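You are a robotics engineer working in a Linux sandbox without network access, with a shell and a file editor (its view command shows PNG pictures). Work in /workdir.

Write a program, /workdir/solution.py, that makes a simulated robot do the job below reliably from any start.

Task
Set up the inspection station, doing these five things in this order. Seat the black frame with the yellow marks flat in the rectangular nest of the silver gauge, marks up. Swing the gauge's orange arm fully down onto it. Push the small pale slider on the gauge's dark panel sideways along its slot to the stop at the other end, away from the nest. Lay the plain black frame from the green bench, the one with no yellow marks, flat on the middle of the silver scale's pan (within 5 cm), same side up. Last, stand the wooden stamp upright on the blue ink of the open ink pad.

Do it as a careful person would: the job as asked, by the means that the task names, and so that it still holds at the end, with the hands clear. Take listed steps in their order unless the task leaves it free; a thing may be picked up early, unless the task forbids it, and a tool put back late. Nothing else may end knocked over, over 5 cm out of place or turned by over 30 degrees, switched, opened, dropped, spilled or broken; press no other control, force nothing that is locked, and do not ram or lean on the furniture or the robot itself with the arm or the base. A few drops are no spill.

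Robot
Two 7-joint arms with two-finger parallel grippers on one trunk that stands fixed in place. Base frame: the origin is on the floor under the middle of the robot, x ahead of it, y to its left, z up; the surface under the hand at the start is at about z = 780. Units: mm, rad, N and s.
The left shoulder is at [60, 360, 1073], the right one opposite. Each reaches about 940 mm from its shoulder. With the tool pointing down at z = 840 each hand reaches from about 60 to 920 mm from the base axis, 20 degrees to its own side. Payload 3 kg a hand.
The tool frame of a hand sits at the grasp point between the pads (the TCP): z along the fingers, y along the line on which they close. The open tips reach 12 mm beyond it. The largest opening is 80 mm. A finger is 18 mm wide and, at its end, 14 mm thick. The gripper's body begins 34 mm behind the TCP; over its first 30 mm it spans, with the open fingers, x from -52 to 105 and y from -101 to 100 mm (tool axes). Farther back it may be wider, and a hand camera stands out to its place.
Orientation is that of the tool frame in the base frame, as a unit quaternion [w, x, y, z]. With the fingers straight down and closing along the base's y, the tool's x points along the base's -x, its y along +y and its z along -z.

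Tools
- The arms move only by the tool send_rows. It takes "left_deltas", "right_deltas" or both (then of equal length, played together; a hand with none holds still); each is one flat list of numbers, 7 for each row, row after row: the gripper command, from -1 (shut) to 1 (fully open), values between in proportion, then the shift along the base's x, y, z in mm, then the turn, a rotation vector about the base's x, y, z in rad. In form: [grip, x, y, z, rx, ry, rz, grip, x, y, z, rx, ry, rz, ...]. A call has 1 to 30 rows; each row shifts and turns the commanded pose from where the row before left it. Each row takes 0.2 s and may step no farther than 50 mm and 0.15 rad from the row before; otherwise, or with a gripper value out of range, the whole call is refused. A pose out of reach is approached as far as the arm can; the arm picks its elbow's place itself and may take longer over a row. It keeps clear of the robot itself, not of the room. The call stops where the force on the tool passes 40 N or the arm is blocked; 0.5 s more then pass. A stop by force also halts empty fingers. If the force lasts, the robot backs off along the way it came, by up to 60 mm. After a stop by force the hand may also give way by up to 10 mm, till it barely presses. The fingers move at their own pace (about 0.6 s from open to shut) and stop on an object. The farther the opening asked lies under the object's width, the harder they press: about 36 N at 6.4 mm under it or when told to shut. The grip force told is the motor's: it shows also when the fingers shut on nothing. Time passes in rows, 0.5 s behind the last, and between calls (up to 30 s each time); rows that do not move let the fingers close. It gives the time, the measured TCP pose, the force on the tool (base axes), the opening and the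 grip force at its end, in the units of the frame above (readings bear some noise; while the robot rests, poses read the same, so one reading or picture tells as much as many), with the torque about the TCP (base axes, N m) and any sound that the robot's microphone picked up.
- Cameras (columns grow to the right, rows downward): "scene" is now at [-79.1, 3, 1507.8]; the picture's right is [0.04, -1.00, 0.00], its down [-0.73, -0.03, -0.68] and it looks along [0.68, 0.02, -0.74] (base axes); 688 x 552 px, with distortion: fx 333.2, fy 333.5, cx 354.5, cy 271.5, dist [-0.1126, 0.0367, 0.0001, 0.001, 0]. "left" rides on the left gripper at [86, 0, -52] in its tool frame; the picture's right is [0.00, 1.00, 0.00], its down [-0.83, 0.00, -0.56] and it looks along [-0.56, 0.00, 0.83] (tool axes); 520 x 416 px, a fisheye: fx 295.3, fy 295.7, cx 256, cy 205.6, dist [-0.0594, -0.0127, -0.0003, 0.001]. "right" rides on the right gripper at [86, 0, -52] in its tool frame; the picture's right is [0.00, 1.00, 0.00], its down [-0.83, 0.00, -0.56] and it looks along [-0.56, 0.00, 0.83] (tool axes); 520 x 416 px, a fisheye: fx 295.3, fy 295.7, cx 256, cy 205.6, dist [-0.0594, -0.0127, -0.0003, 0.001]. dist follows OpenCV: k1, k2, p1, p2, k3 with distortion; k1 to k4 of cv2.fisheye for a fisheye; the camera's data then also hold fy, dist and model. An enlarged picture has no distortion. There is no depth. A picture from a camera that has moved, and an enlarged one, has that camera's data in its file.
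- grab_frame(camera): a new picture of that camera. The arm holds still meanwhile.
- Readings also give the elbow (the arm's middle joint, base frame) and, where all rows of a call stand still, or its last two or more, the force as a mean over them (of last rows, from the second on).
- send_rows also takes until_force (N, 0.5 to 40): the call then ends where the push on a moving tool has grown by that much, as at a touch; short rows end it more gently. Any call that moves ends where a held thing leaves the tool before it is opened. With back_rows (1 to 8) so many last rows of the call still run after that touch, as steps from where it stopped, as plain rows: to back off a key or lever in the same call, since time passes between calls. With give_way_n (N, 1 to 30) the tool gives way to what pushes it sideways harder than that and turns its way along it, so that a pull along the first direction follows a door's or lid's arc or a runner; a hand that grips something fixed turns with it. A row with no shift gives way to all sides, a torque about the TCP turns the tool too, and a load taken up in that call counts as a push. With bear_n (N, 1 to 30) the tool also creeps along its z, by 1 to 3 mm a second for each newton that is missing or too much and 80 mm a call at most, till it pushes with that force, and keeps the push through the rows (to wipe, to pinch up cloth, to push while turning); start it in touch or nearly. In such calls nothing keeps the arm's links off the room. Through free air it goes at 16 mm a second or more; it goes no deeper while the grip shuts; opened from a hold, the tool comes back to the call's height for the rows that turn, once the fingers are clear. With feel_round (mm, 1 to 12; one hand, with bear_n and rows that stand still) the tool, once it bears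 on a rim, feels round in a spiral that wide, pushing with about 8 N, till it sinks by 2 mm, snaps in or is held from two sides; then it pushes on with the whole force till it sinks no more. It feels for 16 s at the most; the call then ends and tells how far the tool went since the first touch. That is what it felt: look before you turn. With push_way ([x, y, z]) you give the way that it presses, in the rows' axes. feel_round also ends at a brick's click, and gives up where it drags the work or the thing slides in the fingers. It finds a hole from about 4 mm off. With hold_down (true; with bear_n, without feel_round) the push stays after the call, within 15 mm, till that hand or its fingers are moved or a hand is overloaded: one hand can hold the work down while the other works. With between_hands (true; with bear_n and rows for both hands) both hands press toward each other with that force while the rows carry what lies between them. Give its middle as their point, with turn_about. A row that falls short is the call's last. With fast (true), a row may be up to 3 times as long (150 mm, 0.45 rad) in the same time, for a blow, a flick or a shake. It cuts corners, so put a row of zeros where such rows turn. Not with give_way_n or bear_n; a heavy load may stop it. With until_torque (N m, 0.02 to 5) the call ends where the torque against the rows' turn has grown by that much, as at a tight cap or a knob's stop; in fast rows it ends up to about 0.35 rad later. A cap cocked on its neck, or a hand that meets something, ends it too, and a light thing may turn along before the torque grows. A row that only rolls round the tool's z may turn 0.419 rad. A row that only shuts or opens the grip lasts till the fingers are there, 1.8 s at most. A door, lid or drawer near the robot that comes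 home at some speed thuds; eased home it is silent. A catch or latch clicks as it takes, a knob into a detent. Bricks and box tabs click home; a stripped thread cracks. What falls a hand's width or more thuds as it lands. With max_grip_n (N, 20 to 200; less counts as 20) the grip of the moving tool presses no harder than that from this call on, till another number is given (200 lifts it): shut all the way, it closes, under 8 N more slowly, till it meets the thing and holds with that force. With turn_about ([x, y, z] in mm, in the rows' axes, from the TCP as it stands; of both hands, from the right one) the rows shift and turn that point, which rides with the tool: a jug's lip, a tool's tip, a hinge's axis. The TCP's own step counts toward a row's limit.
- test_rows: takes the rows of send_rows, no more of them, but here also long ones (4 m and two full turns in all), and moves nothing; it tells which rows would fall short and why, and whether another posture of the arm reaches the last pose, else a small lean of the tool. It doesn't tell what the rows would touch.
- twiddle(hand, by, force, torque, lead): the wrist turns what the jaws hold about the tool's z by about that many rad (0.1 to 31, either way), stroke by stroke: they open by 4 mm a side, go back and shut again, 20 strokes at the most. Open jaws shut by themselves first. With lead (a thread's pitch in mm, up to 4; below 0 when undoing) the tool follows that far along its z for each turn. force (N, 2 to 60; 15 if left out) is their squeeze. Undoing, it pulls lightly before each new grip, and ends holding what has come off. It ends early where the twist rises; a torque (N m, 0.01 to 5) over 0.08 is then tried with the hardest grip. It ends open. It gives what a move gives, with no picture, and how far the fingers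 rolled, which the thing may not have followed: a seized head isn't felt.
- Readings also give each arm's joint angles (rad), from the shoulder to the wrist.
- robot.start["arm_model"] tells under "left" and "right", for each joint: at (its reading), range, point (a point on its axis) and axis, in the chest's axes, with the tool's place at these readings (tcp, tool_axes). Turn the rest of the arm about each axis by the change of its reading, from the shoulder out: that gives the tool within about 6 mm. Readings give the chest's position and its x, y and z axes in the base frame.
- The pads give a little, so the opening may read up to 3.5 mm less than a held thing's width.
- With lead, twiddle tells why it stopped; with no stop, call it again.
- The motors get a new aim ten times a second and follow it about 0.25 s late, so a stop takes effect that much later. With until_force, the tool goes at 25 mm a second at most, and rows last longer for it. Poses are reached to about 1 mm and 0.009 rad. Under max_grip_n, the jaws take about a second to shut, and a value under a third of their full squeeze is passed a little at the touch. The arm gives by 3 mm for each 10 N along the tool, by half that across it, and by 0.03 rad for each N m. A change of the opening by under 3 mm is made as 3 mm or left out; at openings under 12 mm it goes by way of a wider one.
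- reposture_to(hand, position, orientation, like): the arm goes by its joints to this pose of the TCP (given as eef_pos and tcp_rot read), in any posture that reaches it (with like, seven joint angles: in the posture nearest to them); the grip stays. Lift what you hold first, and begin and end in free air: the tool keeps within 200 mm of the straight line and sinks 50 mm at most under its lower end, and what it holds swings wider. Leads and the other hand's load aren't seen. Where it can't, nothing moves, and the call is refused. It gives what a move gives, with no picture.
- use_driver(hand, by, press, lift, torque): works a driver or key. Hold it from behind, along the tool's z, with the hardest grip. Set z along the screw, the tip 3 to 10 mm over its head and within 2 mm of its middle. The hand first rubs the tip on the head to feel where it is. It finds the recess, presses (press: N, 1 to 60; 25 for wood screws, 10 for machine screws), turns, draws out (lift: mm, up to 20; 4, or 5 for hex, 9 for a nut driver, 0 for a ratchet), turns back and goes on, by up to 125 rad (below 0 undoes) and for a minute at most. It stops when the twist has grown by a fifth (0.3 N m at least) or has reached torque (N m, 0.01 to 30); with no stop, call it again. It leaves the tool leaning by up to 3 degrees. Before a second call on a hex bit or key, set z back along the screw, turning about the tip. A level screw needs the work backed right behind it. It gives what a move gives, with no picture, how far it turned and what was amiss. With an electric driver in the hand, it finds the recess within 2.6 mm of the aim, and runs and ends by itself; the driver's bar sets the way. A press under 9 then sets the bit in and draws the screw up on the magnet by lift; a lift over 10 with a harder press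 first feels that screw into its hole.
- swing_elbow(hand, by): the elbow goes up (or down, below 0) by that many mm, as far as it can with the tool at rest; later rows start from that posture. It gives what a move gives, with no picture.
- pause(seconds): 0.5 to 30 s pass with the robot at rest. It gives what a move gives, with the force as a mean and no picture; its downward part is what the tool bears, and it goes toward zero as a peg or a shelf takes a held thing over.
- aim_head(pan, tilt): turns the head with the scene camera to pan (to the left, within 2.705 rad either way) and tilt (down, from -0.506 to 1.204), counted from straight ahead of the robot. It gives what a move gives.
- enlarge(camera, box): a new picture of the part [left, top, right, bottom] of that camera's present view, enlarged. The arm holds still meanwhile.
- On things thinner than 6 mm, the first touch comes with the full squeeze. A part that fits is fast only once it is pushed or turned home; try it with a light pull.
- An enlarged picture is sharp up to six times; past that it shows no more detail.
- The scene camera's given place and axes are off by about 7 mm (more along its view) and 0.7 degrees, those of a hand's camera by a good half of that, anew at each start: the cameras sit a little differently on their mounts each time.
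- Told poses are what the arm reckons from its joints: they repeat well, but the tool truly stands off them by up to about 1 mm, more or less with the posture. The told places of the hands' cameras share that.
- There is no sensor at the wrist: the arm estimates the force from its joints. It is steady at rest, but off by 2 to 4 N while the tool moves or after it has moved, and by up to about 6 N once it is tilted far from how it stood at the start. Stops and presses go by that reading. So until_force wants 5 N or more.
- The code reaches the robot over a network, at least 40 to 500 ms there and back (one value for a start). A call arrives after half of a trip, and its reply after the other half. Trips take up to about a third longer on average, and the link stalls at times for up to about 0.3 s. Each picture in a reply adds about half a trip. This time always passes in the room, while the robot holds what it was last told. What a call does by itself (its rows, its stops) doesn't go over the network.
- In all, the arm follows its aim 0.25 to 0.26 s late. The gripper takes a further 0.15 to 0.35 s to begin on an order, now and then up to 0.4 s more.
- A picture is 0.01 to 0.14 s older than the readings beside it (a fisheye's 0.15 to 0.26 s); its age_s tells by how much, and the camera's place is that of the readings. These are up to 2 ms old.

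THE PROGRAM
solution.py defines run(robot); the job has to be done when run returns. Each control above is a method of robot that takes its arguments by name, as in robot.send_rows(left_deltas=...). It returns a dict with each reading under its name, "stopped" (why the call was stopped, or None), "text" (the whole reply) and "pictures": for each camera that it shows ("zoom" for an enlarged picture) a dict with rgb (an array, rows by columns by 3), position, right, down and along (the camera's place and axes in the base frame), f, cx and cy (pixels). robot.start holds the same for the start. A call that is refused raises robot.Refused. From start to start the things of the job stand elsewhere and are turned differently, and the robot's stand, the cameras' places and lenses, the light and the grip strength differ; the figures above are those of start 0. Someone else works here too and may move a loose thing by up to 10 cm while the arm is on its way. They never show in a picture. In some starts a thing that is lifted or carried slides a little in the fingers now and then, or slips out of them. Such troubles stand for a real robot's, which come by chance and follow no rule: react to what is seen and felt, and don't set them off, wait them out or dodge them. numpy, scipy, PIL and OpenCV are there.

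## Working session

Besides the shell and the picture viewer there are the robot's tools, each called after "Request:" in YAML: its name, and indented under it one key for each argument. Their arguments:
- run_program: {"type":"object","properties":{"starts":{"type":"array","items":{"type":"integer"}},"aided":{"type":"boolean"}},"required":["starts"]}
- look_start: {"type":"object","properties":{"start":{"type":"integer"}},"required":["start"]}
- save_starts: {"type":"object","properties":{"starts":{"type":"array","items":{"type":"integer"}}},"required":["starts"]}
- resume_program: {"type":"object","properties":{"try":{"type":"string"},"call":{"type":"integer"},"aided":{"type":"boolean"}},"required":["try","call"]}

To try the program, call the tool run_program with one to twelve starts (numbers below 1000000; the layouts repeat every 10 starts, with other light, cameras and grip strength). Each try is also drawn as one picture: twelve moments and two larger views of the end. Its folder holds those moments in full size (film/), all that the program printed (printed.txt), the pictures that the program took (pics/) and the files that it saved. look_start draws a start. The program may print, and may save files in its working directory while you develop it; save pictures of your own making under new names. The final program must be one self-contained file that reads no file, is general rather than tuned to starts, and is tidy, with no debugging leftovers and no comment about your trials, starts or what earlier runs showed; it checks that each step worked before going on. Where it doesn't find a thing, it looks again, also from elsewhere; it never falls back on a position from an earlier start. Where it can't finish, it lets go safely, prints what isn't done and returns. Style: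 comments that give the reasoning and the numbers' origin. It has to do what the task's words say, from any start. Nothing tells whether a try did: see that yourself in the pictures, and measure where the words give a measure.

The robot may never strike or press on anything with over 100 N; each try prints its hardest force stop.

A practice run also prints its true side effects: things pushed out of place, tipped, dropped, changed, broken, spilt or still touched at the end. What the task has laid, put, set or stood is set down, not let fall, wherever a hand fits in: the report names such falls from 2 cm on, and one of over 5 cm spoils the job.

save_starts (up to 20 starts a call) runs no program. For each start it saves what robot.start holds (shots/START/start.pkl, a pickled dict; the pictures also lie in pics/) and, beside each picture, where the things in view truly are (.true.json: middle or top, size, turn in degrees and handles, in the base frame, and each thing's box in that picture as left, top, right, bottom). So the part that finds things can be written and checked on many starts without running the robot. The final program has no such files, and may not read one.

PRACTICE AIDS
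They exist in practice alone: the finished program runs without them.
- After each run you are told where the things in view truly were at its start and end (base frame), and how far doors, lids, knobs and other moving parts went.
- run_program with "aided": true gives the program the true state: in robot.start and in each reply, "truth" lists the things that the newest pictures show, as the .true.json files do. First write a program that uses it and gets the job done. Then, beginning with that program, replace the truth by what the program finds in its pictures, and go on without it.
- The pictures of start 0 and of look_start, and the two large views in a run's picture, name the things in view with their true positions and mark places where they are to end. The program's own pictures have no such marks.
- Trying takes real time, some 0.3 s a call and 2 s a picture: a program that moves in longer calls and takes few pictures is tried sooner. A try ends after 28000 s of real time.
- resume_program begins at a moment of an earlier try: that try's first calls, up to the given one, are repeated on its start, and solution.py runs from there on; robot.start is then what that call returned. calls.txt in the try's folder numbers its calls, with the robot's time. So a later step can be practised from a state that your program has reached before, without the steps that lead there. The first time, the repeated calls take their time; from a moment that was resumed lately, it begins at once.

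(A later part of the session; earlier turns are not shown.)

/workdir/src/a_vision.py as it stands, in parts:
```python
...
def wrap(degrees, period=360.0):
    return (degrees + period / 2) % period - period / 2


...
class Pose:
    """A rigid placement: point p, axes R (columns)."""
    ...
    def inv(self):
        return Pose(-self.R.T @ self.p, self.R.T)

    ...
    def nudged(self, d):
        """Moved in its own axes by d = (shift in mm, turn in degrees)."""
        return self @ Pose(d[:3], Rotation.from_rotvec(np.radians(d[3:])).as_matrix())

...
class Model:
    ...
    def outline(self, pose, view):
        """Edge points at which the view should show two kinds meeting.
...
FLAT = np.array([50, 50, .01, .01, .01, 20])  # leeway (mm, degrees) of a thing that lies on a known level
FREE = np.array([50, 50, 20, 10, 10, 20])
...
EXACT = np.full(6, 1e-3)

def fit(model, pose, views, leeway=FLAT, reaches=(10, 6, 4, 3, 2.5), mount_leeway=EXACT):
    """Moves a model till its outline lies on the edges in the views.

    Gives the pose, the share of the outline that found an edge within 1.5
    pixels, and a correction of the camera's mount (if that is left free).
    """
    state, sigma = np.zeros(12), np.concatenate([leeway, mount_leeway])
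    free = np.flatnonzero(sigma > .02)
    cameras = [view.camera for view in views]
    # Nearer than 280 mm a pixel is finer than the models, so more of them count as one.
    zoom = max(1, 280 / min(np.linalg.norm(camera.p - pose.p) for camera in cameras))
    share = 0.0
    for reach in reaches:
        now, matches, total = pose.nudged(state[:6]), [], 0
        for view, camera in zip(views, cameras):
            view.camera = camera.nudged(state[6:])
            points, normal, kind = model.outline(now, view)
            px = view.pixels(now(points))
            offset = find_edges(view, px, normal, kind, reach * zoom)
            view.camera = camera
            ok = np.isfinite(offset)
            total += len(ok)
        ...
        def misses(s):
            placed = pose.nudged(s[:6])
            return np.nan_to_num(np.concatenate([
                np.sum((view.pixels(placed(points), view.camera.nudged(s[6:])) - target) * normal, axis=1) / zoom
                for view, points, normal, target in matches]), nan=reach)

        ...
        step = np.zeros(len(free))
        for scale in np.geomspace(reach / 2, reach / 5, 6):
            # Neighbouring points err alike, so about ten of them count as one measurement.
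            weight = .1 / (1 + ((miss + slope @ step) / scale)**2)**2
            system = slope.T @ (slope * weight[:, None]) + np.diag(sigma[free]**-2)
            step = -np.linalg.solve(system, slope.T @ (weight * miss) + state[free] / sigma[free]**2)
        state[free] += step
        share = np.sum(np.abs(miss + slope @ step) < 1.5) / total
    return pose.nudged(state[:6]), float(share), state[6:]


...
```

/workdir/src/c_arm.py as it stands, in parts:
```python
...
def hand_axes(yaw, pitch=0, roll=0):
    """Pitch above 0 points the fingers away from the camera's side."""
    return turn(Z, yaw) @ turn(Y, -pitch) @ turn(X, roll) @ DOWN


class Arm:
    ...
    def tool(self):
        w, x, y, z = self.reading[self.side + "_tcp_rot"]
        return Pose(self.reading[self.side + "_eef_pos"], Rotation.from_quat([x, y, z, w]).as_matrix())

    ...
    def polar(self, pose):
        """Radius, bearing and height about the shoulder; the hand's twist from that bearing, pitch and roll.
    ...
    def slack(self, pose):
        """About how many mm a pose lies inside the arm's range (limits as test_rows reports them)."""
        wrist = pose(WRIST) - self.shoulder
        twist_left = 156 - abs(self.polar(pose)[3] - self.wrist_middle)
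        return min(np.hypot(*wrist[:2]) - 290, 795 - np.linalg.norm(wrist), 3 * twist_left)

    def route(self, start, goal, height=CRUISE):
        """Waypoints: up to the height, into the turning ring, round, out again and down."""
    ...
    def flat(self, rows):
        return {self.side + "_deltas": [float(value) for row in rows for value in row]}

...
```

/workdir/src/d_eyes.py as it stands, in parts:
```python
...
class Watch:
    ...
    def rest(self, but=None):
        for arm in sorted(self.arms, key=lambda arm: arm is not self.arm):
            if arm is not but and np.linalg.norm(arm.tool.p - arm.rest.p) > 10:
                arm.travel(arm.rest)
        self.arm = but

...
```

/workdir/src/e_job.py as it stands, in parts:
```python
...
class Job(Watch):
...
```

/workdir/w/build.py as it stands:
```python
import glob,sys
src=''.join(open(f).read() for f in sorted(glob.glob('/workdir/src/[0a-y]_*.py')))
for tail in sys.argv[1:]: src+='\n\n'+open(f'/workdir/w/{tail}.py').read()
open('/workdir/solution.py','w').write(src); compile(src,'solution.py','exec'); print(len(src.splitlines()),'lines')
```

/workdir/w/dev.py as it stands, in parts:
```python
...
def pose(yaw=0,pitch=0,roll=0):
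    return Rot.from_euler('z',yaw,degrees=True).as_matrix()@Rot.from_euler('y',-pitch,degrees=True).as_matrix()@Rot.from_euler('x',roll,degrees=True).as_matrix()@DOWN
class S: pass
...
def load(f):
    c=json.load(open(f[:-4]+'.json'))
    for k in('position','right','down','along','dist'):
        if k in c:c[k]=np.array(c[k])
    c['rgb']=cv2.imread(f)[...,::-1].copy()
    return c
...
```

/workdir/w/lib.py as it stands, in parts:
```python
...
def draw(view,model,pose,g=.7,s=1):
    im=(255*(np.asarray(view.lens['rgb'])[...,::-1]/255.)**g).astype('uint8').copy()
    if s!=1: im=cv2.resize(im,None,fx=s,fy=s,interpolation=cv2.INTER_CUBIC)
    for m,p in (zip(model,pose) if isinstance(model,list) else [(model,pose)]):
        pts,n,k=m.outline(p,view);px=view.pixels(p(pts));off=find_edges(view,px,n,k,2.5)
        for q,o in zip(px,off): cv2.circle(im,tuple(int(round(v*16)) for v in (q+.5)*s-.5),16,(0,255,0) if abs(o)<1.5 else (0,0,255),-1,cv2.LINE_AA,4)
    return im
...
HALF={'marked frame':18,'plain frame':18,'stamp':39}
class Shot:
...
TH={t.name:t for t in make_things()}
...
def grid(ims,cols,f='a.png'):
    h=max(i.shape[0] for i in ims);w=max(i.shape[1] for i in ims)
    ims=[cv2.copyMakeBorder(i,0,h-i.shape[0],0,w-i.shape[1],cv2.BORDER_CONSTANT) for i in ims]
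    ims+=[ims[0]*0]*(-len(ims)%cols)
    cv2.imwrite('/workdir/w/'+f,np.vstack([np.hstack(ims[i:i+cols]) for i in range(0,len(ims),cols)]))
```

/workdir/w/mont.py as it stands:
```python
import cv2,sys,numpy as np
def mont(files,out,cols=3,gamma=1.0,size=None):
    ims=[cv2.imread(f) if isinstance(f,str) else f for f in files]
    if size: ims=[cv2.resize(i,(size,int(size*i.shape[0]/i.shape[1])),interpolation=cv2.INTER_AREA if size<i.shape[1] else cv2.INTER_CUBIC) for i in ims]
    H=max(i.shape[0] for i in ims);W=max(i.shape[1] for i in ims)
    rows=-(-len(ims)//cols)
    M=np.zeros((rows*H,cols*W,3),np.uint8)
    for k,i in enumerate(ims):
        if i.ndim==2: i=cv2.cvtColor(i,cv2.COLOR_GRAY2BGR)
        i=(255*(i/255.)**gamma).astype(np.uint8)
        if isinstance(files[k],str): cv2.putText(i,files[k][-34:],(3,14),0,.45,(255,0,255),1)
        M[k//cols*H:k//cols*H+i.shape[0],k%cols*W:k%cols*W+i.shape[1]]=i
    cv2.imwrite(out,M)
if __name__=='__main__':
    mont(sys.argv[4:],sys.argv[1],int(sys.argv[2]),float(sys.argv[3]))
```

```bash
cd /workdir
python3 - <<'E'
import re
p='src/a_vision.py';s=open(p).read()
s=s.replace('''def fit(model, pose, views, leeway=FLAT, reaches=(10, 6, 4, 3, 2.5), mount_leeway=EXACT):
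    """Moves a model till its outline lies on the edges in the views.

    Gives the pose, the share of the outline that found an edge within 1.5
    pixels, and a correction of the camera's mount (if that is left free).
    """
''','''def fit(model, pose, views, leeway=FLAT, reaches=(10, 6, 4, 3, 2.5), about=None, mount_leeway=EXACT):
    """Moves a model till its outline lies on the edges in the views.

    The leeway counts in the base's axes, or in those of the pose `about`.
    Gives the pose, the share of the outline that found an edge within 1.5
    pixels, and a correction of the camera's mount (if that is left free).
    """
    about = about or Pose(pose.p)

    def moved(s):
        return about.nudged(s[:6]) @ about.inv() @ pose

''')
s=s.replace("now, matches, total = pose.nudged(state[:6]), [], 0","now, matches, total = moved(state), [], 0")
s=s.replace("placed = pose.nudged(s[:6])","placed = moved(s)")
s=s.replace("return pose.nudged(state[:6]), float(share), state[6:]","return moved(state), float(share), state[6:]")
open(p,'w').write(s)
E
cat > w/t8.py <<'E'
from lib import *
import re
for d in sorted(glob.glob('/workdir/runs/00[78]_*')):
    run=d.split('/')[-1];g0=None;prev=None
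    for f in sorted(glob.glob(d+'/v*.pkl')):
        n=int(f[-7:-4]);S=Shot(run,n)
        if not S.load: g0=None;continue
        name=S.load[0]
        if g0 is None: g0=Pose(*S.load[1:])
        m=TH[name].model;P=S.tool@g0
        def dev(p):
            D=S.tool.inv()@p@g0.inv();return ' '.join(f'{x:5.1f}' for x in [*D.p,*Rotation.from_matrix(D.R).as_rotvec(degrees=True)])
        s0=fit(m,P,[S.view],np.full(6,.03),(2.5,),S.tool)[1]
        a,sa,_=fit(m,P,[S.view],np.array([20,.3,20,.3,10,.3]),(8,5,3,2.5),S.tool)
        b,sb,_=fit(m,P,[S.view],FREE,(8,5,3,2.5),S.tool)
        t=S.T.get(name);c=P((0,0,HALF[name]))
        print(run[-6:],n,name[:5],f'{s0:.2f} | {sa:.2f}',dev(a),f'| {sb:.2f}',dev(b),'| pickerr',np.round(np.r_[c-t[0][:3],wrap(P.yaw-t[0][3],180)],1))
E
python3 w/t8.py > w/t8.txt; grep marke w/t8.txt | cut -c1-150 | head -50
```

```text
start0 28 marke 0.92 | 0.92  -0.2  -0.0   0.3  -0.0   0.4  -0.0 | 0.91   0.3   1.1   0.9   0.1  -0.1   0.6 | pickerr [-0.   0.2 -0.4  0.2]
start0 31 marke 0.87 | 0.90  -0.2  -0.0  -0.5   0.0   0.9   0.0 | 0.94  -0.3  -0.4  -1.1   0.2   0.9  -0.2 | pickerr [-0.3 -0.3 -0.  -0.1]
start0 33 marke 0.91 | 0.92  -0.1  -0.0   0.1  -0.0   0.3  -0.0 | 0.94   0.0   1.7   0.3   0.4  -0.4   0.1 | pickerr [-0.5 -0.5 -0.3  0.3]
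start0 36 marke 0.92 | 0.92  -0.2  -0.0  -0.3  -0.0   0.8  -0.0 | 0.97  -0.2   2.0   0.2   0.4  -0.1  -0.1 | pickerr [-0.8 -0.7 -0.2 -0.1]
start1 39 marke 0.93 | 0.97  -0.2   0.1  -0.5  -0.0   0.7   0.1 | 0.98  -0.2   0.1  -2.2  -0.9   0.1   0.1 | pickerr [-0.4 -0.2  0.7 -0.3]
start1 42 marke 0.85 | 0.81   0.2   0.0   0.1  -0.0   0.2  -0.0 | 0.97   0.1   0.5  -2.4  -1.1  -0.0   0.0 | pickerr [ 0.4 -0.5  0.2 -0.4]
start1 44 marke 0.79 | 0.81   0.2   0.0  -0.4  -0.0   0.3   0.0 | 0.92   0.2   0.5  -2.2  -0.7   0.1   0.0 | pickerr [ 0.5 -0.4  0.  -0.4]
start1 47 marke 0.90 | 0.90  -0.2   0.0  -0.3  -0.0   0.3   0.0 | 0.93   0.8   0.6  -1.7  -0.6  -0.7  -1.0 | pickerr [ 0.4 -1.   0.9  0.1]
start1 63 marke 0.90 | 0.90   0.8   0.0  -1.4  -0.0  -0.1   0.0 | 0.91   0.6   0.6  -3.1  -0.5   0.1   0.3 | pickerr [-0.8 -0.  -0.7  0.3]
start1 65 marke 0.92 | 0.97   0.4   0.0  -1.6  -0.0   0.2   0.0 | 0.97   0.5  -0.1  -2.1  -0.3   0.0   0.0 | pickerr [-0.1 -0.2 -0.5 -0.3]
start1 67 marke 0.86 | 0.89   0.5  -0.0  -1.4  -0.0   0.0   0.0 | 0.91   0.1   0.1  -3.3  -0.8   0.3   0.4 | pickerr [-0.3 -0.2  0.2 -0.3]
start1 70 marke 0.82 | 0.89   0.8   0.0  -1.1  -0.0  -0.3   0.0 | 0.96   1.3  -1.5  -2.4  -1.0  -0.8  -0.1 | pickerr [-0.4  0.1  0.3  0.3]
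start1 86 marke 0.95 | 0.94   0.0   0.0  -0.6  -0.0   0.1   0.0 | 0.94   0.3   0.2  -2.2  -0.6  -0.1  -0.1 | pickerr [ 0.1 -0.4  0.4  0.2]
start1 88 marke 0.94 | 0.97   0.1   0.0  -1.0  -0.0   0.3   0.0 | 0.97   0.3   0.4  -2.1  -0.3   0.1  -0.2 | pickerr [-0.7  0.2 -0.2  0.2]
start1 90 marke 0.89 | 0.89   0.3   0.0  -0.4  -0.0   0.1   0.0 | 0.93   0.5  -1.2  -1.0  -0.6  -0.2  -0.1 | pickerr [-0.1  0.1  0.9  0.2]
start1 93 marke 0.93 | 0.91   0.4   0.0  -0.2  -0.0  -0.3   0.0 | 0.94   0.7  -0.9  -1.7  -0.9  -0.5  -0.1 | pickerr [-0.2 -0.2  0.7  0.3]
start2 28 marke 0.94 | 0.95  -0.7   0.0  -0.7   0.0   0.8  -0.0 | 0.94  -0.8   0.3  -1.1   0.3   0.7  -0.2 | pickerr [-0.3 -0.2  0.5 -0.4]
start2 31 marke 0.88 | 0.95  -0.9   0.0  -1.3   0.0   1.1  -0.0 | 0.93  -1.1   0.3  -1.6   0.2   1.1  -0.2 | pickerr [-0.9  0.2  0.1  0. ]
start2 33 marke 0.91 | 0.92  -0.5   0.0  -0.6   0.0   0.5  -0.0 | 0.93  -1.0  -0.1  -1.2   0.2   0.8  -0.5 | pickerr [-0.1  0.1  0.   0. ]
start2 36 marke 0.90 | 0.91  -0.8   0.0  -0.8   0.0   1.2  -0.0 | 0.90  -0.9   0.2  -1.0   0.1   1.1  -0.1 | pickerr [-0.2  0.3  0.1 -0.4]
start3 24 marke 0.88 | 0.91   0.4  -0.0  -0.7  -0.0   0.4  -0.0 | 0.92   0.2  -1.5  -0.4  -0.4  -0.8   0.3 | pickerr [0.3 0.4 0.7 0.3]
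start3 27 marke 0.80 | 0.90   1.7  -0.0  -0.7  -0.0   0.3  -0.0 | 0.94   0.7  -1.5  -0.1  -0.3  -0.8   0.4 | pickerr [ 0.1  1.2 -0.2  0.5]
start3 29 marke 0.85 | 0.87   1.4   0.0  -1.1  -0.0   0.4  -0.0 | 0.89   1.5  -1.4  -0.4  -0.2  -0.4   0.4 | pickerr [-0.6  1.2 -0.5  0.5]
start3 32 marke 0.75 | 0.84   1.6   0.0  -1.3  -0.0   0.7  -0.0 | 0.99   2.2  -0.6  -2.5  -0.8  -0.1  -0.5 | pickerr [ 0.2  0.5 -0.3  0.3]
start4 39 marke 0.89 | 0.97  -0.3   0.1  -0.9  -0.0   0.6   0.0 | 0.98  -0.1   0.4  -2.3  -0.6   0.3  -0.1 | pickerr [ 0.2 -0.6 -0.2 -0.1]
start4 42 marke 0.90 | 0.97  -0.0   0.0  -0.9  -0.0   0.5   0.0 | 0.97   0.0   0.2  -2.2  -0.6   0.2  -0.1 | pickerr [ 0.8 -1.   0.4 -0.3]
start4 44 marke 0.84 | 0.90   0.1   0.1  -1.1  -0.0   0.5   0.1 | 0.90   0.3   0.9  -2.8  -0.6   0.5   0.2 | pickerr [ 0.6 -0.7  0.4 -0.3]
start4 47 marke 0.75 | 0.96  -0.0  -0.0  -1.7  -0.0   0.7  -0.0 | 0.96  -0.1  -0.1  -2.7  -0.5   0.4   0.1 | pickerr [ 0.1 -0.5  0.1  0.2]
start5 41 marke 0.92 | 0.95  -0.1   0.0  -0.9   0.0   0.7   0.0 | 0.96  -0.1   0.5  -0.9   0.1   0.6   0.0 | pickerr [-0.8 -0.1  0.4 -0.4]
start6 28 marke 0.72 | 0.82  -0.7  -0.0  -0.6  -0.0   1.1  -0.0 | 0.95  -0.7  -1.0   0.1  -0.1   0.2  -0.4 | pickerr [ 0.6 -0.4  0.2 -0.4]
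start6 31 marke 0.64 | 0.81  -0.8  -0.0  -0.8  -0.0   0.9  -0.0 | 0.93  -0.7  -0.7  -0.2  -0.0   0.2  -0.4 | pickerr [-0.8 -0.1  0.9 -0.2]
start6 33 marke 0.69 | 0.76  -1.3  -0.0  -0.4  -0.0   0.8  -0.0 | 0.88  -0.7  -0.8  -0.2  -0.1   0.2  -0.3 | pickerr [-0.   0.1  0.7 -0.2]
start6 36 marke 0.74 | 0.82  -1.2  -0.0  -0.3  -0.0   1.0   0.0 | 0.87  -1.7   0.4  -1.0  -0.3   1.5   0.2 | pickerr [-0.6  0.9  0.6 -0.2]
start7 28 marke 0.85 | 0.99  -0.0  -0.0  -1.5  -0.0   0.5  -0.0 | 0.99   0.0  -0.7  -1.8  -0.4   0.1  -0.0 | pickerr [-1.2 -0.6  0.5  0.5]
start7 30 marke 0.84 | 0.96  -0.3  -0.0  -1.1  -0.0   0.4  -0.0 | 0.97  -0.2  -0.3  -1.2  -0.1   0.2   0.0 | pickerr [-0.1 -1.1 -0.8 -0.1]
start7 32 marke 0.93 | 0.93  -0.3  -0.0  -0.9  -0.0   0.3  -0.0 | 0.92  -0.3  -0.6  -1.0  -0.2   0.0   0.1 | pickerr [-0.9 -1.  -0.6 -0.1]
start7 35 marke 0.83 | 0.86  -0.5  -0.0  -0.9  -0.0   0.7  -0.0 | 0.98   0.8  -0.1  -6.3  -2.4   1.2   1.0 | pickerr [-0.6 -0.9  0.1  0.3]
start7 37 marke 0.88 | 0.98  -0.5  -0.0  -1.2  -0.0   0.5  -0.0 | 0.90   1.2  -0.8  -1.2  -0.3  -0.3  -0.2 | pickerr [-0.5 -1.1  0.2  0.3]
start7 40 marke 0.42 | 1.00  -0.0  -0.0  -2.7   0.0  -0.0  -0.0 | 0.98  -0.2  -0.5  -2.1   0.1  -0.0   0.1 | pickerr [-1.  -1.7 -0.6  0. ]
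start7 67 marke 0.21 | 0.41  -1.2  -0.0  -2.6   0.0  -0.7   0.0 | 0.40  -0.2   6.6  -4.9   1.1   0.8   0.6 | pickerr [ 2.8 -1.7 23.   0.5]
start7 84 marke 0.97 | 0.92  -1.1  -0.0   0.0  -0.0   0.4  -0.0 | 0.88  -1.3  -1.9   2.2   0.3  -0.5   0.3 | pickerr [-0.4 -1.8  1.3 -0. ]
start7 86 marke 0.96 | 0.88   0.0  -0.0   0.8  -0.0   0.1  -0.0 | 0.92  -0.3  -1.1   2.3   0.3  -0.3  -0.2 | pickerr [-0.8 -1.2  1.8 -0.4]
start7 88 marke 0.87 | 0.89  -1.4  -0.0   0.5  -0.0   0.2   0.0 | 0.96  -1.3  -2.0   2.4   0.2  -0.5   0.1 | pickerr [-0.5 -1.2  1.6 -0.4]
start7 91 marke 0.83 | 0.88  -1.5  -0.0  -0.9  -0.0   0.7   0.0 | 0.94  -1.2  -2.3   1.9   0.2  -0.8   0.3 | pickerr [-0.6 -1.5  1.3 -0.4]
start8 26 marke 0.94 | 0.96   0.5   0.0   0.5   0.0   0.1   0.0 | 0.94   0.4   0.5  -0.5   0.6   0.1  -0.3 | pickerr [-0.6 -0.7  0.3  0.3]
start8 28 marke 0.96 | 0.95  -0.1  -0.0   0.5   0.0   1.4  -0.1 | 0.95   0.6   0.1  -1.5   0.9   1.0  -0.2 | pickerr [-0.  -1.3 -0.1  0.2]
start8 30 marke 0.96 | 0.97  -0.4  -0.0   0.6   0.0   1.0  -0.1 | 0.97  -0.3   0.2  -0.4   0.6   0.6  -0.3 | pickerr [-0.7 -1.1  0.8  0.2]
start8 33 marke 0.89 | 0.87  -0.3   0.0   0.4   0.0   1.7  -0.0 | 0.93   0.8   0.5  -0.3   0.6   1.2   0.7 | pickerr [-0.3 -0.6 -0.2 -0.2]
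start9 28 marke 0.87 | 0.86  -0.6  -0.0  -0.3  -0.0   0.4  -0.1 | 0.90  -0.8  -0.9  -1.8  -1.1  -0.3   0.4 | pickerr [ 0.9  0.7  0.4 -0.7]
start9 31 marke 0.95 | 0.95  -0.5   0.0   0.1  -0.0   0.3  -0.1 | 0.95  -0.3   0.3  -0.9  -0.5   0.1  -0.3 | pickerr [ 0.4 -0.7  0.4 -0.2]
```

```bash
cd /workdir && grep -v marke w/t8.txt | awk '{print}' | cut -c1-150 | awk 'NR%2==0' | head -40; cat > w/t9.py <<'E'
from lib import *
ims=[]
for n in (35,40,47,51):
    S=Shot('008_start7',n);m=TH['marked frame'].model
    P=S.tool@Pose(*S.load[1:]) if S.load else S.poses['marked frame']
    ims.append(draw(S.view,m,P))
grid(ims,2)
E
python3 w/t9.py; grep -n "#39\]\|#34\]" runs/008_start7/log.txt | sed 's/stopped in row.*tool got//' | cut -c1-400
```

```text
start0 90 plain 1.00 | 1.00  -1.2   0.0  -0.2   0.0   0.8   0.0 | 0.97   2.9   0.0  -3.8   1.8  -0.1   0.6 | pickerr [1.1 0.1 0.3 0.3]
start0 95 plain 0.93 | 0.94  -1.7  -0.0   0.3   0.0  -0.4  -0.0 | 0.95  -0.9  -0.1  -0.8   0.6  -0.3   0.1 | pickerr [1.  0.8 0.2 0.5]
start0 117 stamp 0.82 | 0.89  -2.4   0.1   2.0  -0.1   1.3   0.0 | 0.98  -1.9   1.0   1.4   0.6   1.1   0.0 | pickerr [-0.1  0.7 -0.8  0.3]
start0 122 stamp 0.62 | 0.74  -4.8   0.0   2.8  -0.0   3.1  -0.0 | 0.98  -2.1   1.4   1.0   0.4   0.6   0.1 | pickerr [-0.5  0.9 -0.6  0.3]
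start1 139 plain 0.64 | 0.81   1.3   0.0  -2.1   0.0   1.4   0.0 | 0.89   0.7   2.4  -4.0   1.8   1.0  -1.0 | pickerr [-0.1 -2.2  0.  -0.5]
start1 144 plain 0.71 | 0.87   1.2   0.1  -0.7  -0.0   1.1   0.1 | 0.89   0.2   2.9  -1.1   1.2   1.2  -1.4 | pickerr [ 0.4 -1.   0.5  0. ]
start1 166 stamp 0.95 | 0.96   0.4  -0.0   0.2  -0.0   0.1   0.0 | 1.00   1.4  -0.5  -0.4   0.0  -0.7  -0.0 | pickerr [-1.   0.9 -0.4  0.4]
start1 171 stamp 0.94 | 0.77   0.7  -0.0   0.2   0.0  -2.0   0.0 | 0.82   3.1  -0.7  -1.3   0.0  -3.6  -0.0 | pickerr [-0.5  1.3  0.4  0.4]
start2 104 plain 0.67 | 0.90   2.0  -0.0  -1.3  -0.0   1.1  -0.0 | 0.85  -0.2  -1.6  -2.7  -1.3   0.4   0.2 | pickerr [ 0.7  1.8  0.8 -0.2]
start2 109 plain 0.71 | 0.99   2.7  -0.0  -1.2   0.0   1.6  -0.0 | 0.87   3.3  -0.2  -4.9  -2.0  -0.3  -0.9 | pickerr [-0.3  2.   0.3 -0.1]
start2 134 stamp 0.71 | 0.63   2.0   0.0  -1.0  -0.0  -0.8   0.0 | 0.92   2.3   0.2  -1.2  -2.3  -1.7   2.6 | pickerr [ 0.2  0.7 -1.   3.3]
start3 78 plain 0.81 | 0.97  -0.5  -0.0  -1.6   0.0   1.0  -0.0 | 0.97  -0.2  -0.1  -4.7   1.6   0.2  -0.0 | pickerr [ 1.1  0.9  0.2 -0.5]
start3 83 plain 0.90 | 0.98   0.0  -0.0  -0.9   0.0   0.5  -0.0 | 0.96  -0.1  -0.4  -2.9   0.8   0.1   0.0 | pickerr [ 1.1  0.7 -0.2 -0. ]
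start3 113 stamp 0.91 | 0.93   0.4   0.1   1.3  -0.1  -0.6   0.0 | 1.00   0.9   0.8   1.2   0.5  -1.1   0.1 | pickerr [ 1.4 -1.6  0.1 -0.2]
start3 118 stamp 0.92 | 0.91   0.2  -0.0   1.2   0.0  -2.2   0.0 | 1.00   0.8   0.4   1.0   0.5  -2.8   0.1 | pickerr [ 0.9 -1.5 -0.3  0.3]
start4 93 plain 0.83 | 0.97  -2.0   0.0  -2.5  -0.0   1.3   0.0 | 0.98   0.2   0.4  -6.0  -1.4   0.1  -0.7 | pickerr [ 0.8 -0.5  0.3 -0.7]
start4 98 plain 0.79 | 0.80  -0.1   0.0  -0.8  -0.0   0.1  -0.0 | 0.90   0.4   0.8  -4.4  -1.1  -0.1  -0.5 | pickerr [ 0.1 -0.8  0.3 -0.4]
start4 137 stamp 1.00 | 1.00   1.0  -0.0   0.2   0.0  -1.5   0.0 | 0.99   1.1  -0.2   0.2  -0.0  -1.6   0.0 | pickerr [ 0.3  0.5 -0.3 -0. ]
start4 175 stamp 0.89 | 0.93  -0.3  -0.1  -0.2   0.1  -0.1  -0.0 | 1.00   0.5  -0.8  -0.3  -0.7  -1.1   0.0 | pickerr [-1.   0.7 -0.3  0.1]
start4 213 stamp 1.00 | 1.00   0.5   0.0  -0.1  -0.0  -1.4   0.0 | 0.98   0.3  -0.2  -0.0  -0.4  -1.0  -0.1 | pickerr [-0.2  0.8 -0.2 -0.6]
start5 94 plain 0.75 | 0.82  -0.0  -0.0  -0.9   0.0   0.2  -0.0 | 0.92   0.2   0.0  -2.5   0.7   0.3   0.1 | pickerr [ 0.3 -0.   0.3 -0.5]
start5 99 plain 0.80 | 0.90  -1.0  -0.0  -2.0   0.0   1.8  -0.0 | 0.98  -0.2   0.6  -6.4   2.2   0.8   0.1 | pickerr [ 0.3  0.4  0.1 -0. ]
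start5 123 stamp 0.95 | 0.95   1.5   0.0  -0.4   0.0  -1.8  -0.0 | 0.95   1.5   0.1  -0.4   0.1  -1.8   0.0 | pickerr [ 0.1 -0.1 -0.3 -0.6]
start6 90 plain 0.81 | 0.84  -0.4   0.0  -0.9  -0.0   0.0   0.0 | 0.99  -0.5   1.1  -5.9   2.0   0.5  -0.1 | pickerr [-1.3  1.8 -0.4  0.3]
start6 95 plain 0.94 | 1.00  -0.2   0.1  -1.1   0.0   0.5   0.0 | 0.99  -0.4   0.8  -2.3   0.7   0.4  -0.2 | pickerr [-1.5  1.4  0.  -0.2]
start6 118 stamp 0.97 | 0.99   1.4   0.1   0.3  -0.1  -2.1   0.0 | 1.00   0.1   0.4   1.0  -0.1  -0.9  -0.0 | pickerr [-0.6 -1.6  0.4  0.8]
start6 123 stamp 0.81 | 0.99   0.3   0.1   0.7  -0.1  -3.0   0.0 | 0.99  -0.2   0.2   1.0  -0.2  -2.5   0.0 | pickerr [ 0.1 -0.2 -0.4  0.7]
start7 137 plain 0.70 | 1.00  -1.0  -0.0  -2.1  -0.0   1.6   0.0 | 0.92  -0.4  -1.1  -5.2  -1.9   0.5  -0.1 | pickerr [-0.2 -0.7 -0.3  0.2]
start7 142 plain 0.72 | 1.00  -0.9  -0.0  -1.2  -0.0   1.3   0.0 | 1.00  -1.9  -1.9  -2.1  -1.0   1.6   0.7 | pickerr [ 0.  -0.7  0.4  0.1]
start7 172 stamp 0.84 | 0.84  -2.5   0.0   0.0  -0.0   3.3  -0.0 | 0.95   0.2   1.7  -0.6   1.4   0.4   0.1 | pickerr [-0.2 -1.  -0.3  0.3]
start7 177 stamp 0.76 | 0.69  -1.5   0.0  -0.9  -0.0   1.2  -0.0 | 0.81   2.2   1.6  -1.1   1.6  -3.2  -0.0 | pickerr [-0.3 -0.8 -0.2 -0.3]
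start8 87 plain 0.94 | 0.90  -1.5  -0.0  -0.7  -0.0   1.2  -0.0 | 0.97  -1.7  -0.6  -4.8  -2.2   0.2   0.6 | pickerr [ 0.8 -0.8 -0.4  0.5]
start8 92 plain 0.90 | 0.91  -1.6  -0.0  -0.2  -0.0   1.2   0.0 | 1.00  -2.4  -1.3  -3.9  -2.1   0.4   1.1 | pickerr [ 0.7 -0.7 -0.1 -0.1]
start8 110 plain 0.75 | 0.92   0.1  -0.1  -1.6  -0.0   1.3  -0.1 | 1.00  -0.0  -1.7  -4.1  -1.6   0.3   0.5 | pickerr [ 0.1 -0.   0.1 -0. ]
start8 115 plain 0.56 | 0.88  -0.1  -0.0  -1.4  -0.0   1.2  -0.0 | 0.93  -0.1  -0.8  -3.1  -1.1   0.5   0.3 | pickerr [-0.5 -0.3  0.3  0.4]
start8 138 stamp 0.96 | 0.99   1.6  -0.1  -0.6   0.0  -1.9   0.0 | 1.00   0.2  -0.3   0.4   0.3  -1.1   0.5 | pickerr [-0.7 -0.4  0.5  0.6]
start8 143 stamp 0.88 | 0.99  -0.1  -0.1   0.7   0.0  -1.9   0.0 | 0.97  -0.8  -0.0   0.9   0.2  -1.3   0.5 | pickerr [-1.2 -0.1  0.2  0.7]
start9 82 plain 0.70 | 0.81  -0.9   0.0  -1.0  -0.0   1.7   0.1 | 0.87  -3.8  -0.8  -0.5  -0.0   1.6   0.9 | pickerr [ 0.6  0.4 -0.2 -0.1]
start9 87 plain 0.70 | 0.81  -0.2   0.0  -0.9   0.0   2.2   0.0 | 0.85  -3.5  -0.6   0.7   0.5   2.1   1.0 | pickerr [ 0.8  1.4 -0.9  0. ]
16:[71s #34]   rows right {'until_force': 8}  [709.7, -166.8, 821.3] F [0.1, -2.1, -0.7] w 2.4 {}
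19:[76s #39]   rows right {'until_force': 8}  [711.1, -163.7, 823.2] F [-0.1, -1.5, 0.2] w 2.4 {}
```

View /workdir/w/a.png

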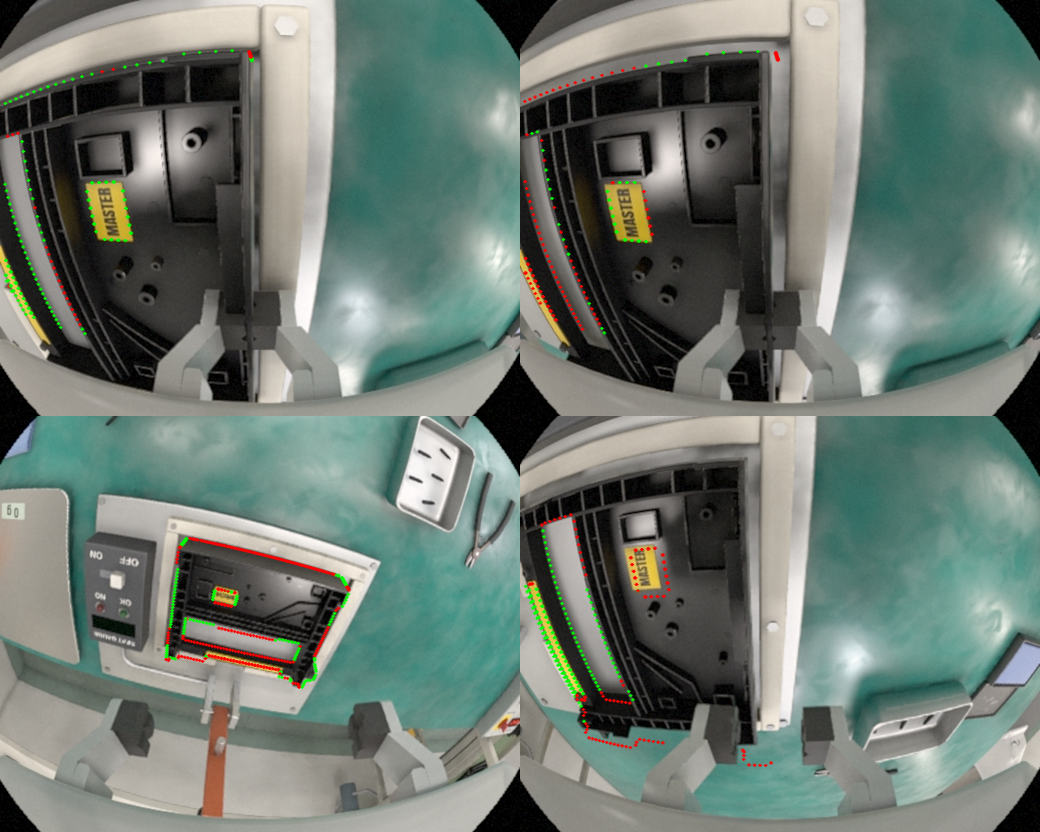

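```bash
cd /workdir && cat > w/t9.py <<'E'
from lib import *
ims=[]
for run,n in (('008_start7',40),('008_start7',137)):
    S=Shot(run,n);m=TH[S.load[0]].model
    P=S.tool@Pose(*S.load[1:])
    for lee in (np.array([20,.3,20,.3,10,.3]),FREE):
        a,sa,_=fit(m,P,[S.view],lee,(8,5,3,2.5),S.tool)
        D=S.tool.inv()@a@P.inv()@S.tool
        print(sa,len(m.outline(a,S.view)[0]),D.p.round(1),Rotation.from_matrix(D.R).as_rotvec(degrees=True).round(1),a.tilt)
        ims.append(draw(S.view,m,a))
grid(ims,2)
E
python3 w/t9.py
```

```text
0.8427672955974843 159 [-0.3  0.  -2. ] [-0. -0. -0.] 0.9502093521031358
0.9823529411764705 169 [ 0.1 -0.4  1.5] [ 1.3 -0.7 -0.7] 2.2850705560511546
0.8321678321678322 143 [ 0.1  0.  -0.6] [-0.   0.8  0. ] 0.44781358910397095
0.9230769230769231 131 [ 0.3  0.9 -3. ] [-0.9  0.5  0. ] 0.8576005076731544
```

View /workdir/w/a.png

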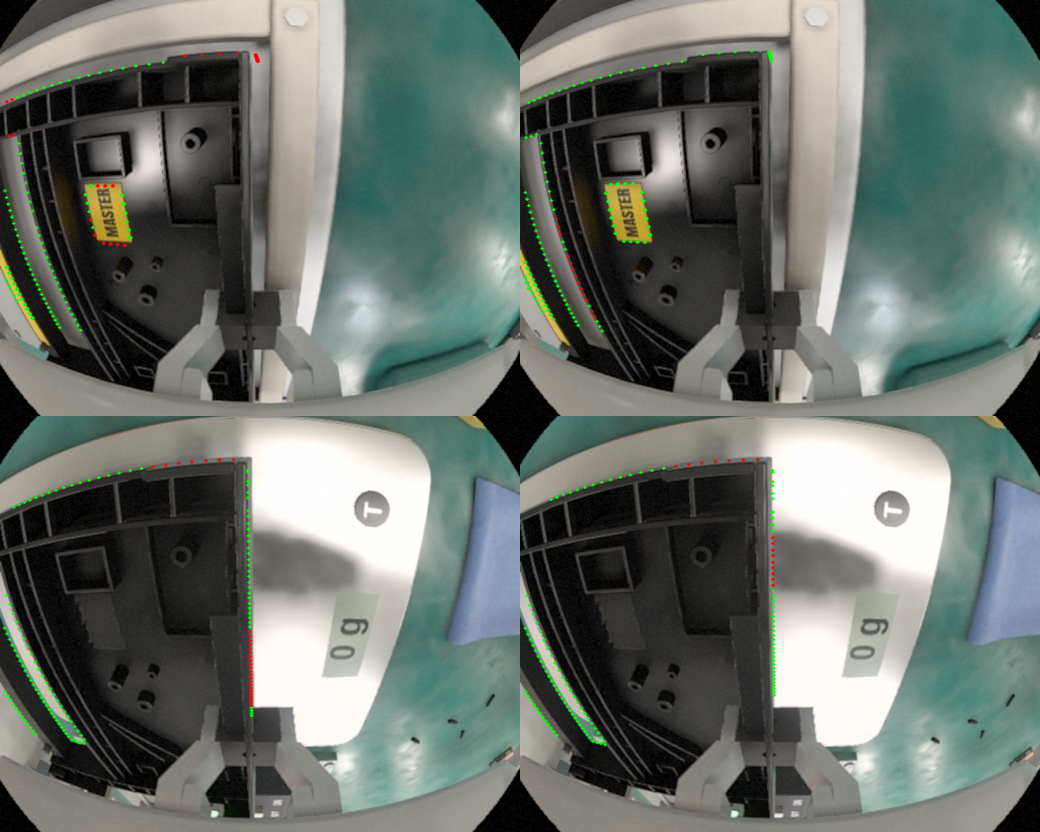

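```bash
cd /workdir && cat > w/reach.py <<'E'
import pickle,os
def run(robot):
    job=Job(robot);job.rest()
    rng=np.random.default_rng(int(abs(robot.start['left_eef_pos'][0]*10)))
    arm=job.arms[1];out=[]
    while len(out)<500:
        x,y=rng.uniform(200,620),rng.uniform(-600,450)
        pitch=rng.choice([0,-15,-30,20,-40,50,-70,-70,50]);yaw=rng.uniform(0,360)
        P=Pose((x,y,850 if abs(pitch)>45 else 802),hand_axes(yaw,pitch))
        if arm.slack(P)<-25:continue
        wp=arm.route(arm.tool,P)
        rows=next(rows for rows in (arm.rows(wp, step) for step in (90, 130, 200, 400)) if len(rows) <= 30)
        try:t=robot.test_rows(**arm.flat(rows))['text']
        except robot.Refused as e:t='REF '+str(e)
        out.append((P.p,P.R,arm.polar(P),arm.slack(P),len(rows),t))
    pickle.dump(out,open('reach.pkl','wb'))
E
python3 w/build.py reach
```

```text
1122 lines
```

Request:
run_program:
  starts: [0,1,2]

```text
start 0: the program ran to its end; ended at 182 s after 502 calls; force stops 0; side effects: none; picture: runs/009_start0/film.png
truly, at the start (base frame, mm): yellow-marked master frame middle [565.0, 70.0, 798.0], turned 162.0 degrees; gauge nest top [785.0, 92.0, 792.0], turned -90.0 degrees; gauge arm middle [922.0, 85.0, 935.0], turned to 85.0 degrees (shut 0.0, open 108.0); gauge switch middle [760.0, -62.0, 833.0], slid to 0.0 (shut 0.0, open 18.0); plastic frame middle [333.0, -229.0, 798.0], turned -39.0 degrees; kitchen scale pan top [838.0, -270.0, 798.0], turned -90.0 degrees; rubber stamp middle [260.0, -40.0, 819.0], turned 94.0 degrees; ink pad top [253.0, 65.0, 794.0], turned 7.0 degrees; offcut tin middle [550.0, 235.0, 797.0], turned -87.0 degrees; plastic offcut middle [515.0, 251.0, 787.0], turned -102.0 degrees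; blue wiping cloth middle [565.0, -320.0, 783.0], its own corners [[501.0, -263.0, 781.0], [500.0, -269.0, 783.0], [503.0, -269.0, 784.0], [506.0, -264.0, 786.0]], 27% lying open
truly, at the end (base frame, mm): yellow-marked master frame middle [565.0, 70.0, 798.0], turned 162.0 degrees; gauge nest top [785.0, 92.0, 792.0], turned -90.0 degrees; gauge arm middle [922.0, 85.0, 935.0], turned to 85.0 degrees (shut 0.0, open 108.0); gauge switch middle [760.0, -62.0, 833.0], slid to 0.0 (shut 0.0, open 18.0); plastic frame middle [333.0, -229.0, 798.0], turned -39.0 degrees; kitchen scale pan top [838.0, -270.0, 798.0], turned -90.0 degrees; rubber stamp middle [260.0, -40.0, 819.0], turned 94.0 degrees; ink pad top [253.0, 65.0, 794.0], turned 7.0 degrees; count key middle [487.0, -509.0, 824.0], slid to -0.0 (shut 0.0, open 5.0); zero key middle [487.0, -534.0, 824.0], slid to -0.0 (shut 0.0, open 5.0); hand brush middle [520.0, -810.0, 919.0], turned -87.0 degrees; black nipper handle middle [556.0, 393.0, 785.0], turned to 20.0 degrees (shut 0.0, open 20.0)
truly, parts that move: gauge arm turns from 0 (shut) to 108 (open) degrees: 85 at the start, 85 to 85 on the way, 85 at the end; gauge switch slides from 0 (shut) to 18 (open) mm: 0 at the start, 0 to 0 on the way, 0 at the end; black nipper handle turns from 0 (shut) to 20 (open) degrees: 20 at the start, 20 to 20 on the way, 20 at the end; count key slides from 0 (shut) to 5 (open) mm: -0 at the start, -0 to -0 on the way, -0 at the end; zero key slides from 0 (shut) to 5 (open) mm: -0 at the start, -0 to -0 on the way, -0 at the end

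start 1: the program ran to its end; ended at 168 s after 502 calls; force stops 0; side effects: none; picture: runs/009_start1/film.png
truly, at the start (base frame, mm): yellow-marked master frame middle [581.0, -131.0, 798.0], turned -179.0 degrees; gauge nest top [785.0, -108.0, 792.0], turned -90.0 degrees; gauge arm middle [922.0, -115.0, 935.0], turned to 85.0 degrees (shut 0.0, open 108.0); gauge switch middle [760.0, -262.0, 833.0], slid to 0.0 (shut 0.0, open 18.0); plastic frame middle [315.0, -483.0, 798.0], turned -15.0 degrees; kitchen scale pan top [838.0, -470.0, 798.0], turned -90.0 degrees; rubber stamp middle [449.0, -333.0, 819.0], turned 95.0 degrees; ink pad top [382.0, 0.0, 794.0], turned 8.0 degrees; plastic offcut middle [500.0, -369.0, 783.0], turned -87.0 degrees; plastic offcut middle [510.0, -309.0, 783.0], turned -63.0 degrees; ink pad middle [377.0, 36.0, 788.0], turned 8.0 degrees; blue wiping cloth middle [565.0, -520.0, 783.0], its own corners [[501.0, -463.0, 781.0], [500.0, -469.0, 783.0], [503.0, -469.0, 784.0], [506.0, -464.0, 786.0]], 27% lying open; plastic offcut middle [515.0, 51.0, 787.0], turned -102.0 degrees; kitchen scale tare button middle [707.0, -544.0, 799.0], slid to -0.0 (shut 0.0, open 2.0); offcut tin middle [550.0, 35.0, 797.0], turned -87.0 degrees; plastic offcut middle [551.0, 51.0, 787.0], turned -85.0 degrees
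truly, at the end (base frame, mm): yellow-marked master frame middle [581.0, -131.0, 798.0], turned -179.0 degrees; gauge nest top [785.0, -108.0, 792.0], turned -90.0 degrees; gauge arm middle [922.0, -115.0, 935.0], turned to 85.0 degrees (shut 0.0, open 108.0); gauge switch middle [760.0, -262.0, 833.0], slid to 0.0 (shut 0.0, open 18.0); plastic frame middle [315.0, -483.0, 798.0], turned -15.0 degrees; kitchen scale pan top [838.0, -470.0, 798.0], turned -90.0 degrees; rubber stamp middle [449.0, -333.0, 819.0], turned 95.0 degrees; ink pad top [382.0, 0.0, 794.0], turned 8.0 degrees; stretch film roll middle [580.0, 760.0, 905.0], turned -90.0 degrees; count key middle [487.0, -709.0, 824.0], slid to -0.0 (shut 0.0, open 5.0); blue wiping cloth middle [565.0, -520.0, 783.0], its own corners [[501.0, -463.0, 781.0], [500.0, -469.0, 783.0], [503.0, -469.0, 784.0], [506.0, -464.0, 786.0]], 27% lying open; zero key middle [487.0, -734.0, 824.0], slid to -0.0 (shut 0.0, open 5.0)
truly, parts that move: gauge arm turns from 0 (shut) to 108 (open) degrees: 85 at the start, 85 to 85 on the way, 85 at the end; gauge switch slides from 0 (shut) to 18 (open) mm: 0 at the start, 0 to 0 on the way, 0 at the end; kitchen scale tare button slides from 0 (shut) to 2 (open) mm: -0 at the start, -0 to -0 on the way, -0 at the end; count key slides from 0 (shut) to 5 (open) mm: -0 at the start, -0 to -0 on the way, -0 at the end; zero key slides from 0 (shut) to 5 (open) mm: -0 at the start, -0 to -0 on the way, -0 at the end

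start 2: the program ran to its end; ended at 49 s after 502 calls; force stops 0; side effects: none; picture: runs/009_start2/film.png
truly, at the start (base frame, mm): yellow-marked master frame middle [513.0, 37.0, 798.0], turned 168.0 degrees; gauge nest top [785.0, 92.0, 792.0], turned -90.0 degrees; gauge arm middle [922.0, 85.0, 935.0], turned to 85.0 degrees (shut 0.0, open 108.0); gauge switch middle [760.0, -62.0, 833.0], slid to 0.0 (shut 0.0, open 18.0); plastic frame middle [294.0, -235.0, 798.0], turned -120.0 degrees; kitchen scale pan top [838.0, -270.0, 798.0], turned -90.0 degrees; rubber stamp middle [310.0, 12.0, 819.0], turned -149.0 degrees; ink pad top [323.0, 369.0, 794.0], turned 165.0 degrees; plastic offcut middle [589.0, -119.0, 783.0], turned -39.0 degrees; plastic offcut middle [549.0, -145.0, 783.0], turned -23.0 degrees; plastic offcut middle [500.0, -169.0, 783.0], turned -87.0 degrees; plastic offcut middle [510.0, -109.0, 783.0], turned -63.0 degrees; blue wiping cloth middle [565.0, -320.0, 783.0], its own corners [[501.0, -263.0, 781.0], [500.0, -269.0, 783.0], [503.0, -269.0, 784.0], [506.0, -264.0, 786.0]], 27% lying open; kitchen scale tare button middle [707.0, -345.0, 799.0], slid to -0.0 (shut 0.0, open 2.0); offcut tin middle [550.0, 235.0, 797.0], turned -87.0 degrees; kitchen scale middle [820.0, -270.0, 789.0], turned -90.0 degrees
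truly, at the end (base frame, mm): yellow-marked master frame middle [513.0, 37.0, 798.0], turned 168.0 degrees; gauge nest top [785.0, 92.0, 792.0], turned -90.0 degrees; gauge arm middle [922.0, 85.0, 935.0], turned to 85.0 degrees (shut 0.0, open 108.0); gauge switch middle [760.0, -62.0, 833.0], slid to 0.0 (shut 0.0, open 18.0); plastic frame middle [294.0, -235.0, 798.0], turned -120.0 degrees; kitchen scale pan top [838.0, -270.0, 798.0], turned -90.0 degrees; rubber stamp middle [310.0, 12.0, 819.0], turned -149.0 degrees; ink pad top [323.0, 369.0, 794.0], turned 165.0 degrees; count key middle [487.0, -509.0, 824.0], slid to -0.0 (shut 0.0, open 5.0); zero key middle [487.0, -534.0, 824.0], slid to -0.0 (shut 0.0, open 5.0); hand brush middle [520.0, -810.0, 919.0], turned -87.0 degrees; black nipper handle middle [556.0, 393.0, 785.0], turned to 20.0 degrees (shut 0.0, open 20.0)
truly, parts that move: gauge arm turns from 0 (shut) to 108 (open) degrees: 85 at the start, 85 to 85 on the way, 85 at the end; gauge switch slides from 0 (shut) to 18 (open) mm: 0 at the start, 0 to 0 on the way, 0 at the end; kitchen scale tare button slides from 0 (shut) to 2 (open) mm: -0 at the start, -0 to -0 on the way, -0 at the end; black nipper handle turns from 0 (shut) to 20 (open) degrees: 20 at the start, 20 to 20 on the way, 20 at the end; count key slides from 0 (shut) to 5 (open) mm: -0 at the start, -0 to -0 on the way, -0 at the end; zero key slides from 0 (shut) to 5 (open) mm: -0 at the start, -0 to -0 on the way, -0 at the end
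```

```bash
cd /workdir; cat > w/t10.py <<'E'
from lib import *
import re,collections
D=sum((pickle.load(open(f,'rb')) for f in sorted(glob.glob('/workdir/runs/009_*/reach.pkl'))),[])
C=collections.Counter(re.sub(r'-?\d+(\.\d+)?','N',d[5])[:230] for d in D)
for k,v in C.most_common(14):print(v,k)
import matplotlib
E
python3 w/t10.py
```

```text
1380 every row is in reach
22 right hand would fall short: row N, N, N (row N: the arm is stretched; short by N mm and N rad; no clear posture reaches the last pose from here; it does with the tool turned by [N, N, N] rad about the base axes)
9 right hand would fall short: row N (row N: joint N, N at its end (N is at the shoulder); short by N mm and N rad; another posture of the arm reaches the last pose)
8 right hand would fall short: row N, N, N, N, N (row N: the arm would meet the other arm; short by N mm and N rad; no clear posture reaches the last pose from here; it does with the tool turned by [N, N, N] rad about the base axes)
7 right hand would fall short: row N, N, N, N (row N: the arm would meet the other arm; short by N mm and N rad; no clear posture reaches the last pose from here; it does with the tool turned by [N, N, N] rad about the base axes)
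5 right hand would fall short: row N, N (row N: joint N, N at its end (N is at the shoulder); short by N mm and N rad; no clear posture reaches the last pose from here; it does with the tool turned by [N, N, N] rad about the base ax
4 right hand would fall short: row N, N, N, N (row N: the arm would meet the other arm; short by N mm and N rad; another posture of the arm reaches the last pose)
4 right hand would fall short: row N, N (row N: joint N at its end (N is at the shoulder); short by N mm and N rad; no clear posture reaches the last pose from here; it does with the tool turned by [N, N, N] rad about the base axes)
4 right hand would fall short: row N (row N: the arm is stretched; short by N mm and N rad; another posture of the arm reaches the last pose)
4 right hand would fall short: row N, N, N (row N: the arm would meet the other arm; short by N mm and N rad; another posture of the arm reaches the last pose)
4 right hand would fall short: row N, N (row N: the arm would meet the robot's body; short by N mm and N rad; another posture of the arm reaches the last pose)
3 right hand would fall short: row N (row N: the arm is stretched; short by N mm and N rad; no clear posture reaches the last pose from here; it does with the tool turned by [N, N, N] rad about the base axes)
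3 right hand would fall short: row N (row N: joint N at its end (N is at the shoulder); short by N mm and N rad; no clear posture reaches the last pose from here; it does with the tool turned by [N, N, N] rad about the base axes)
3 right hand would fall short: row N (row N: the arm is stretched; short by N mm and N rad; no clear posture reaches the last pose from here)Traceback (most recent call last):
  File "/workdir/w/t10.py", line 6, in <module>
    import matplotlib
ModuleNotFoundError: No module named 'matplotlib'
```

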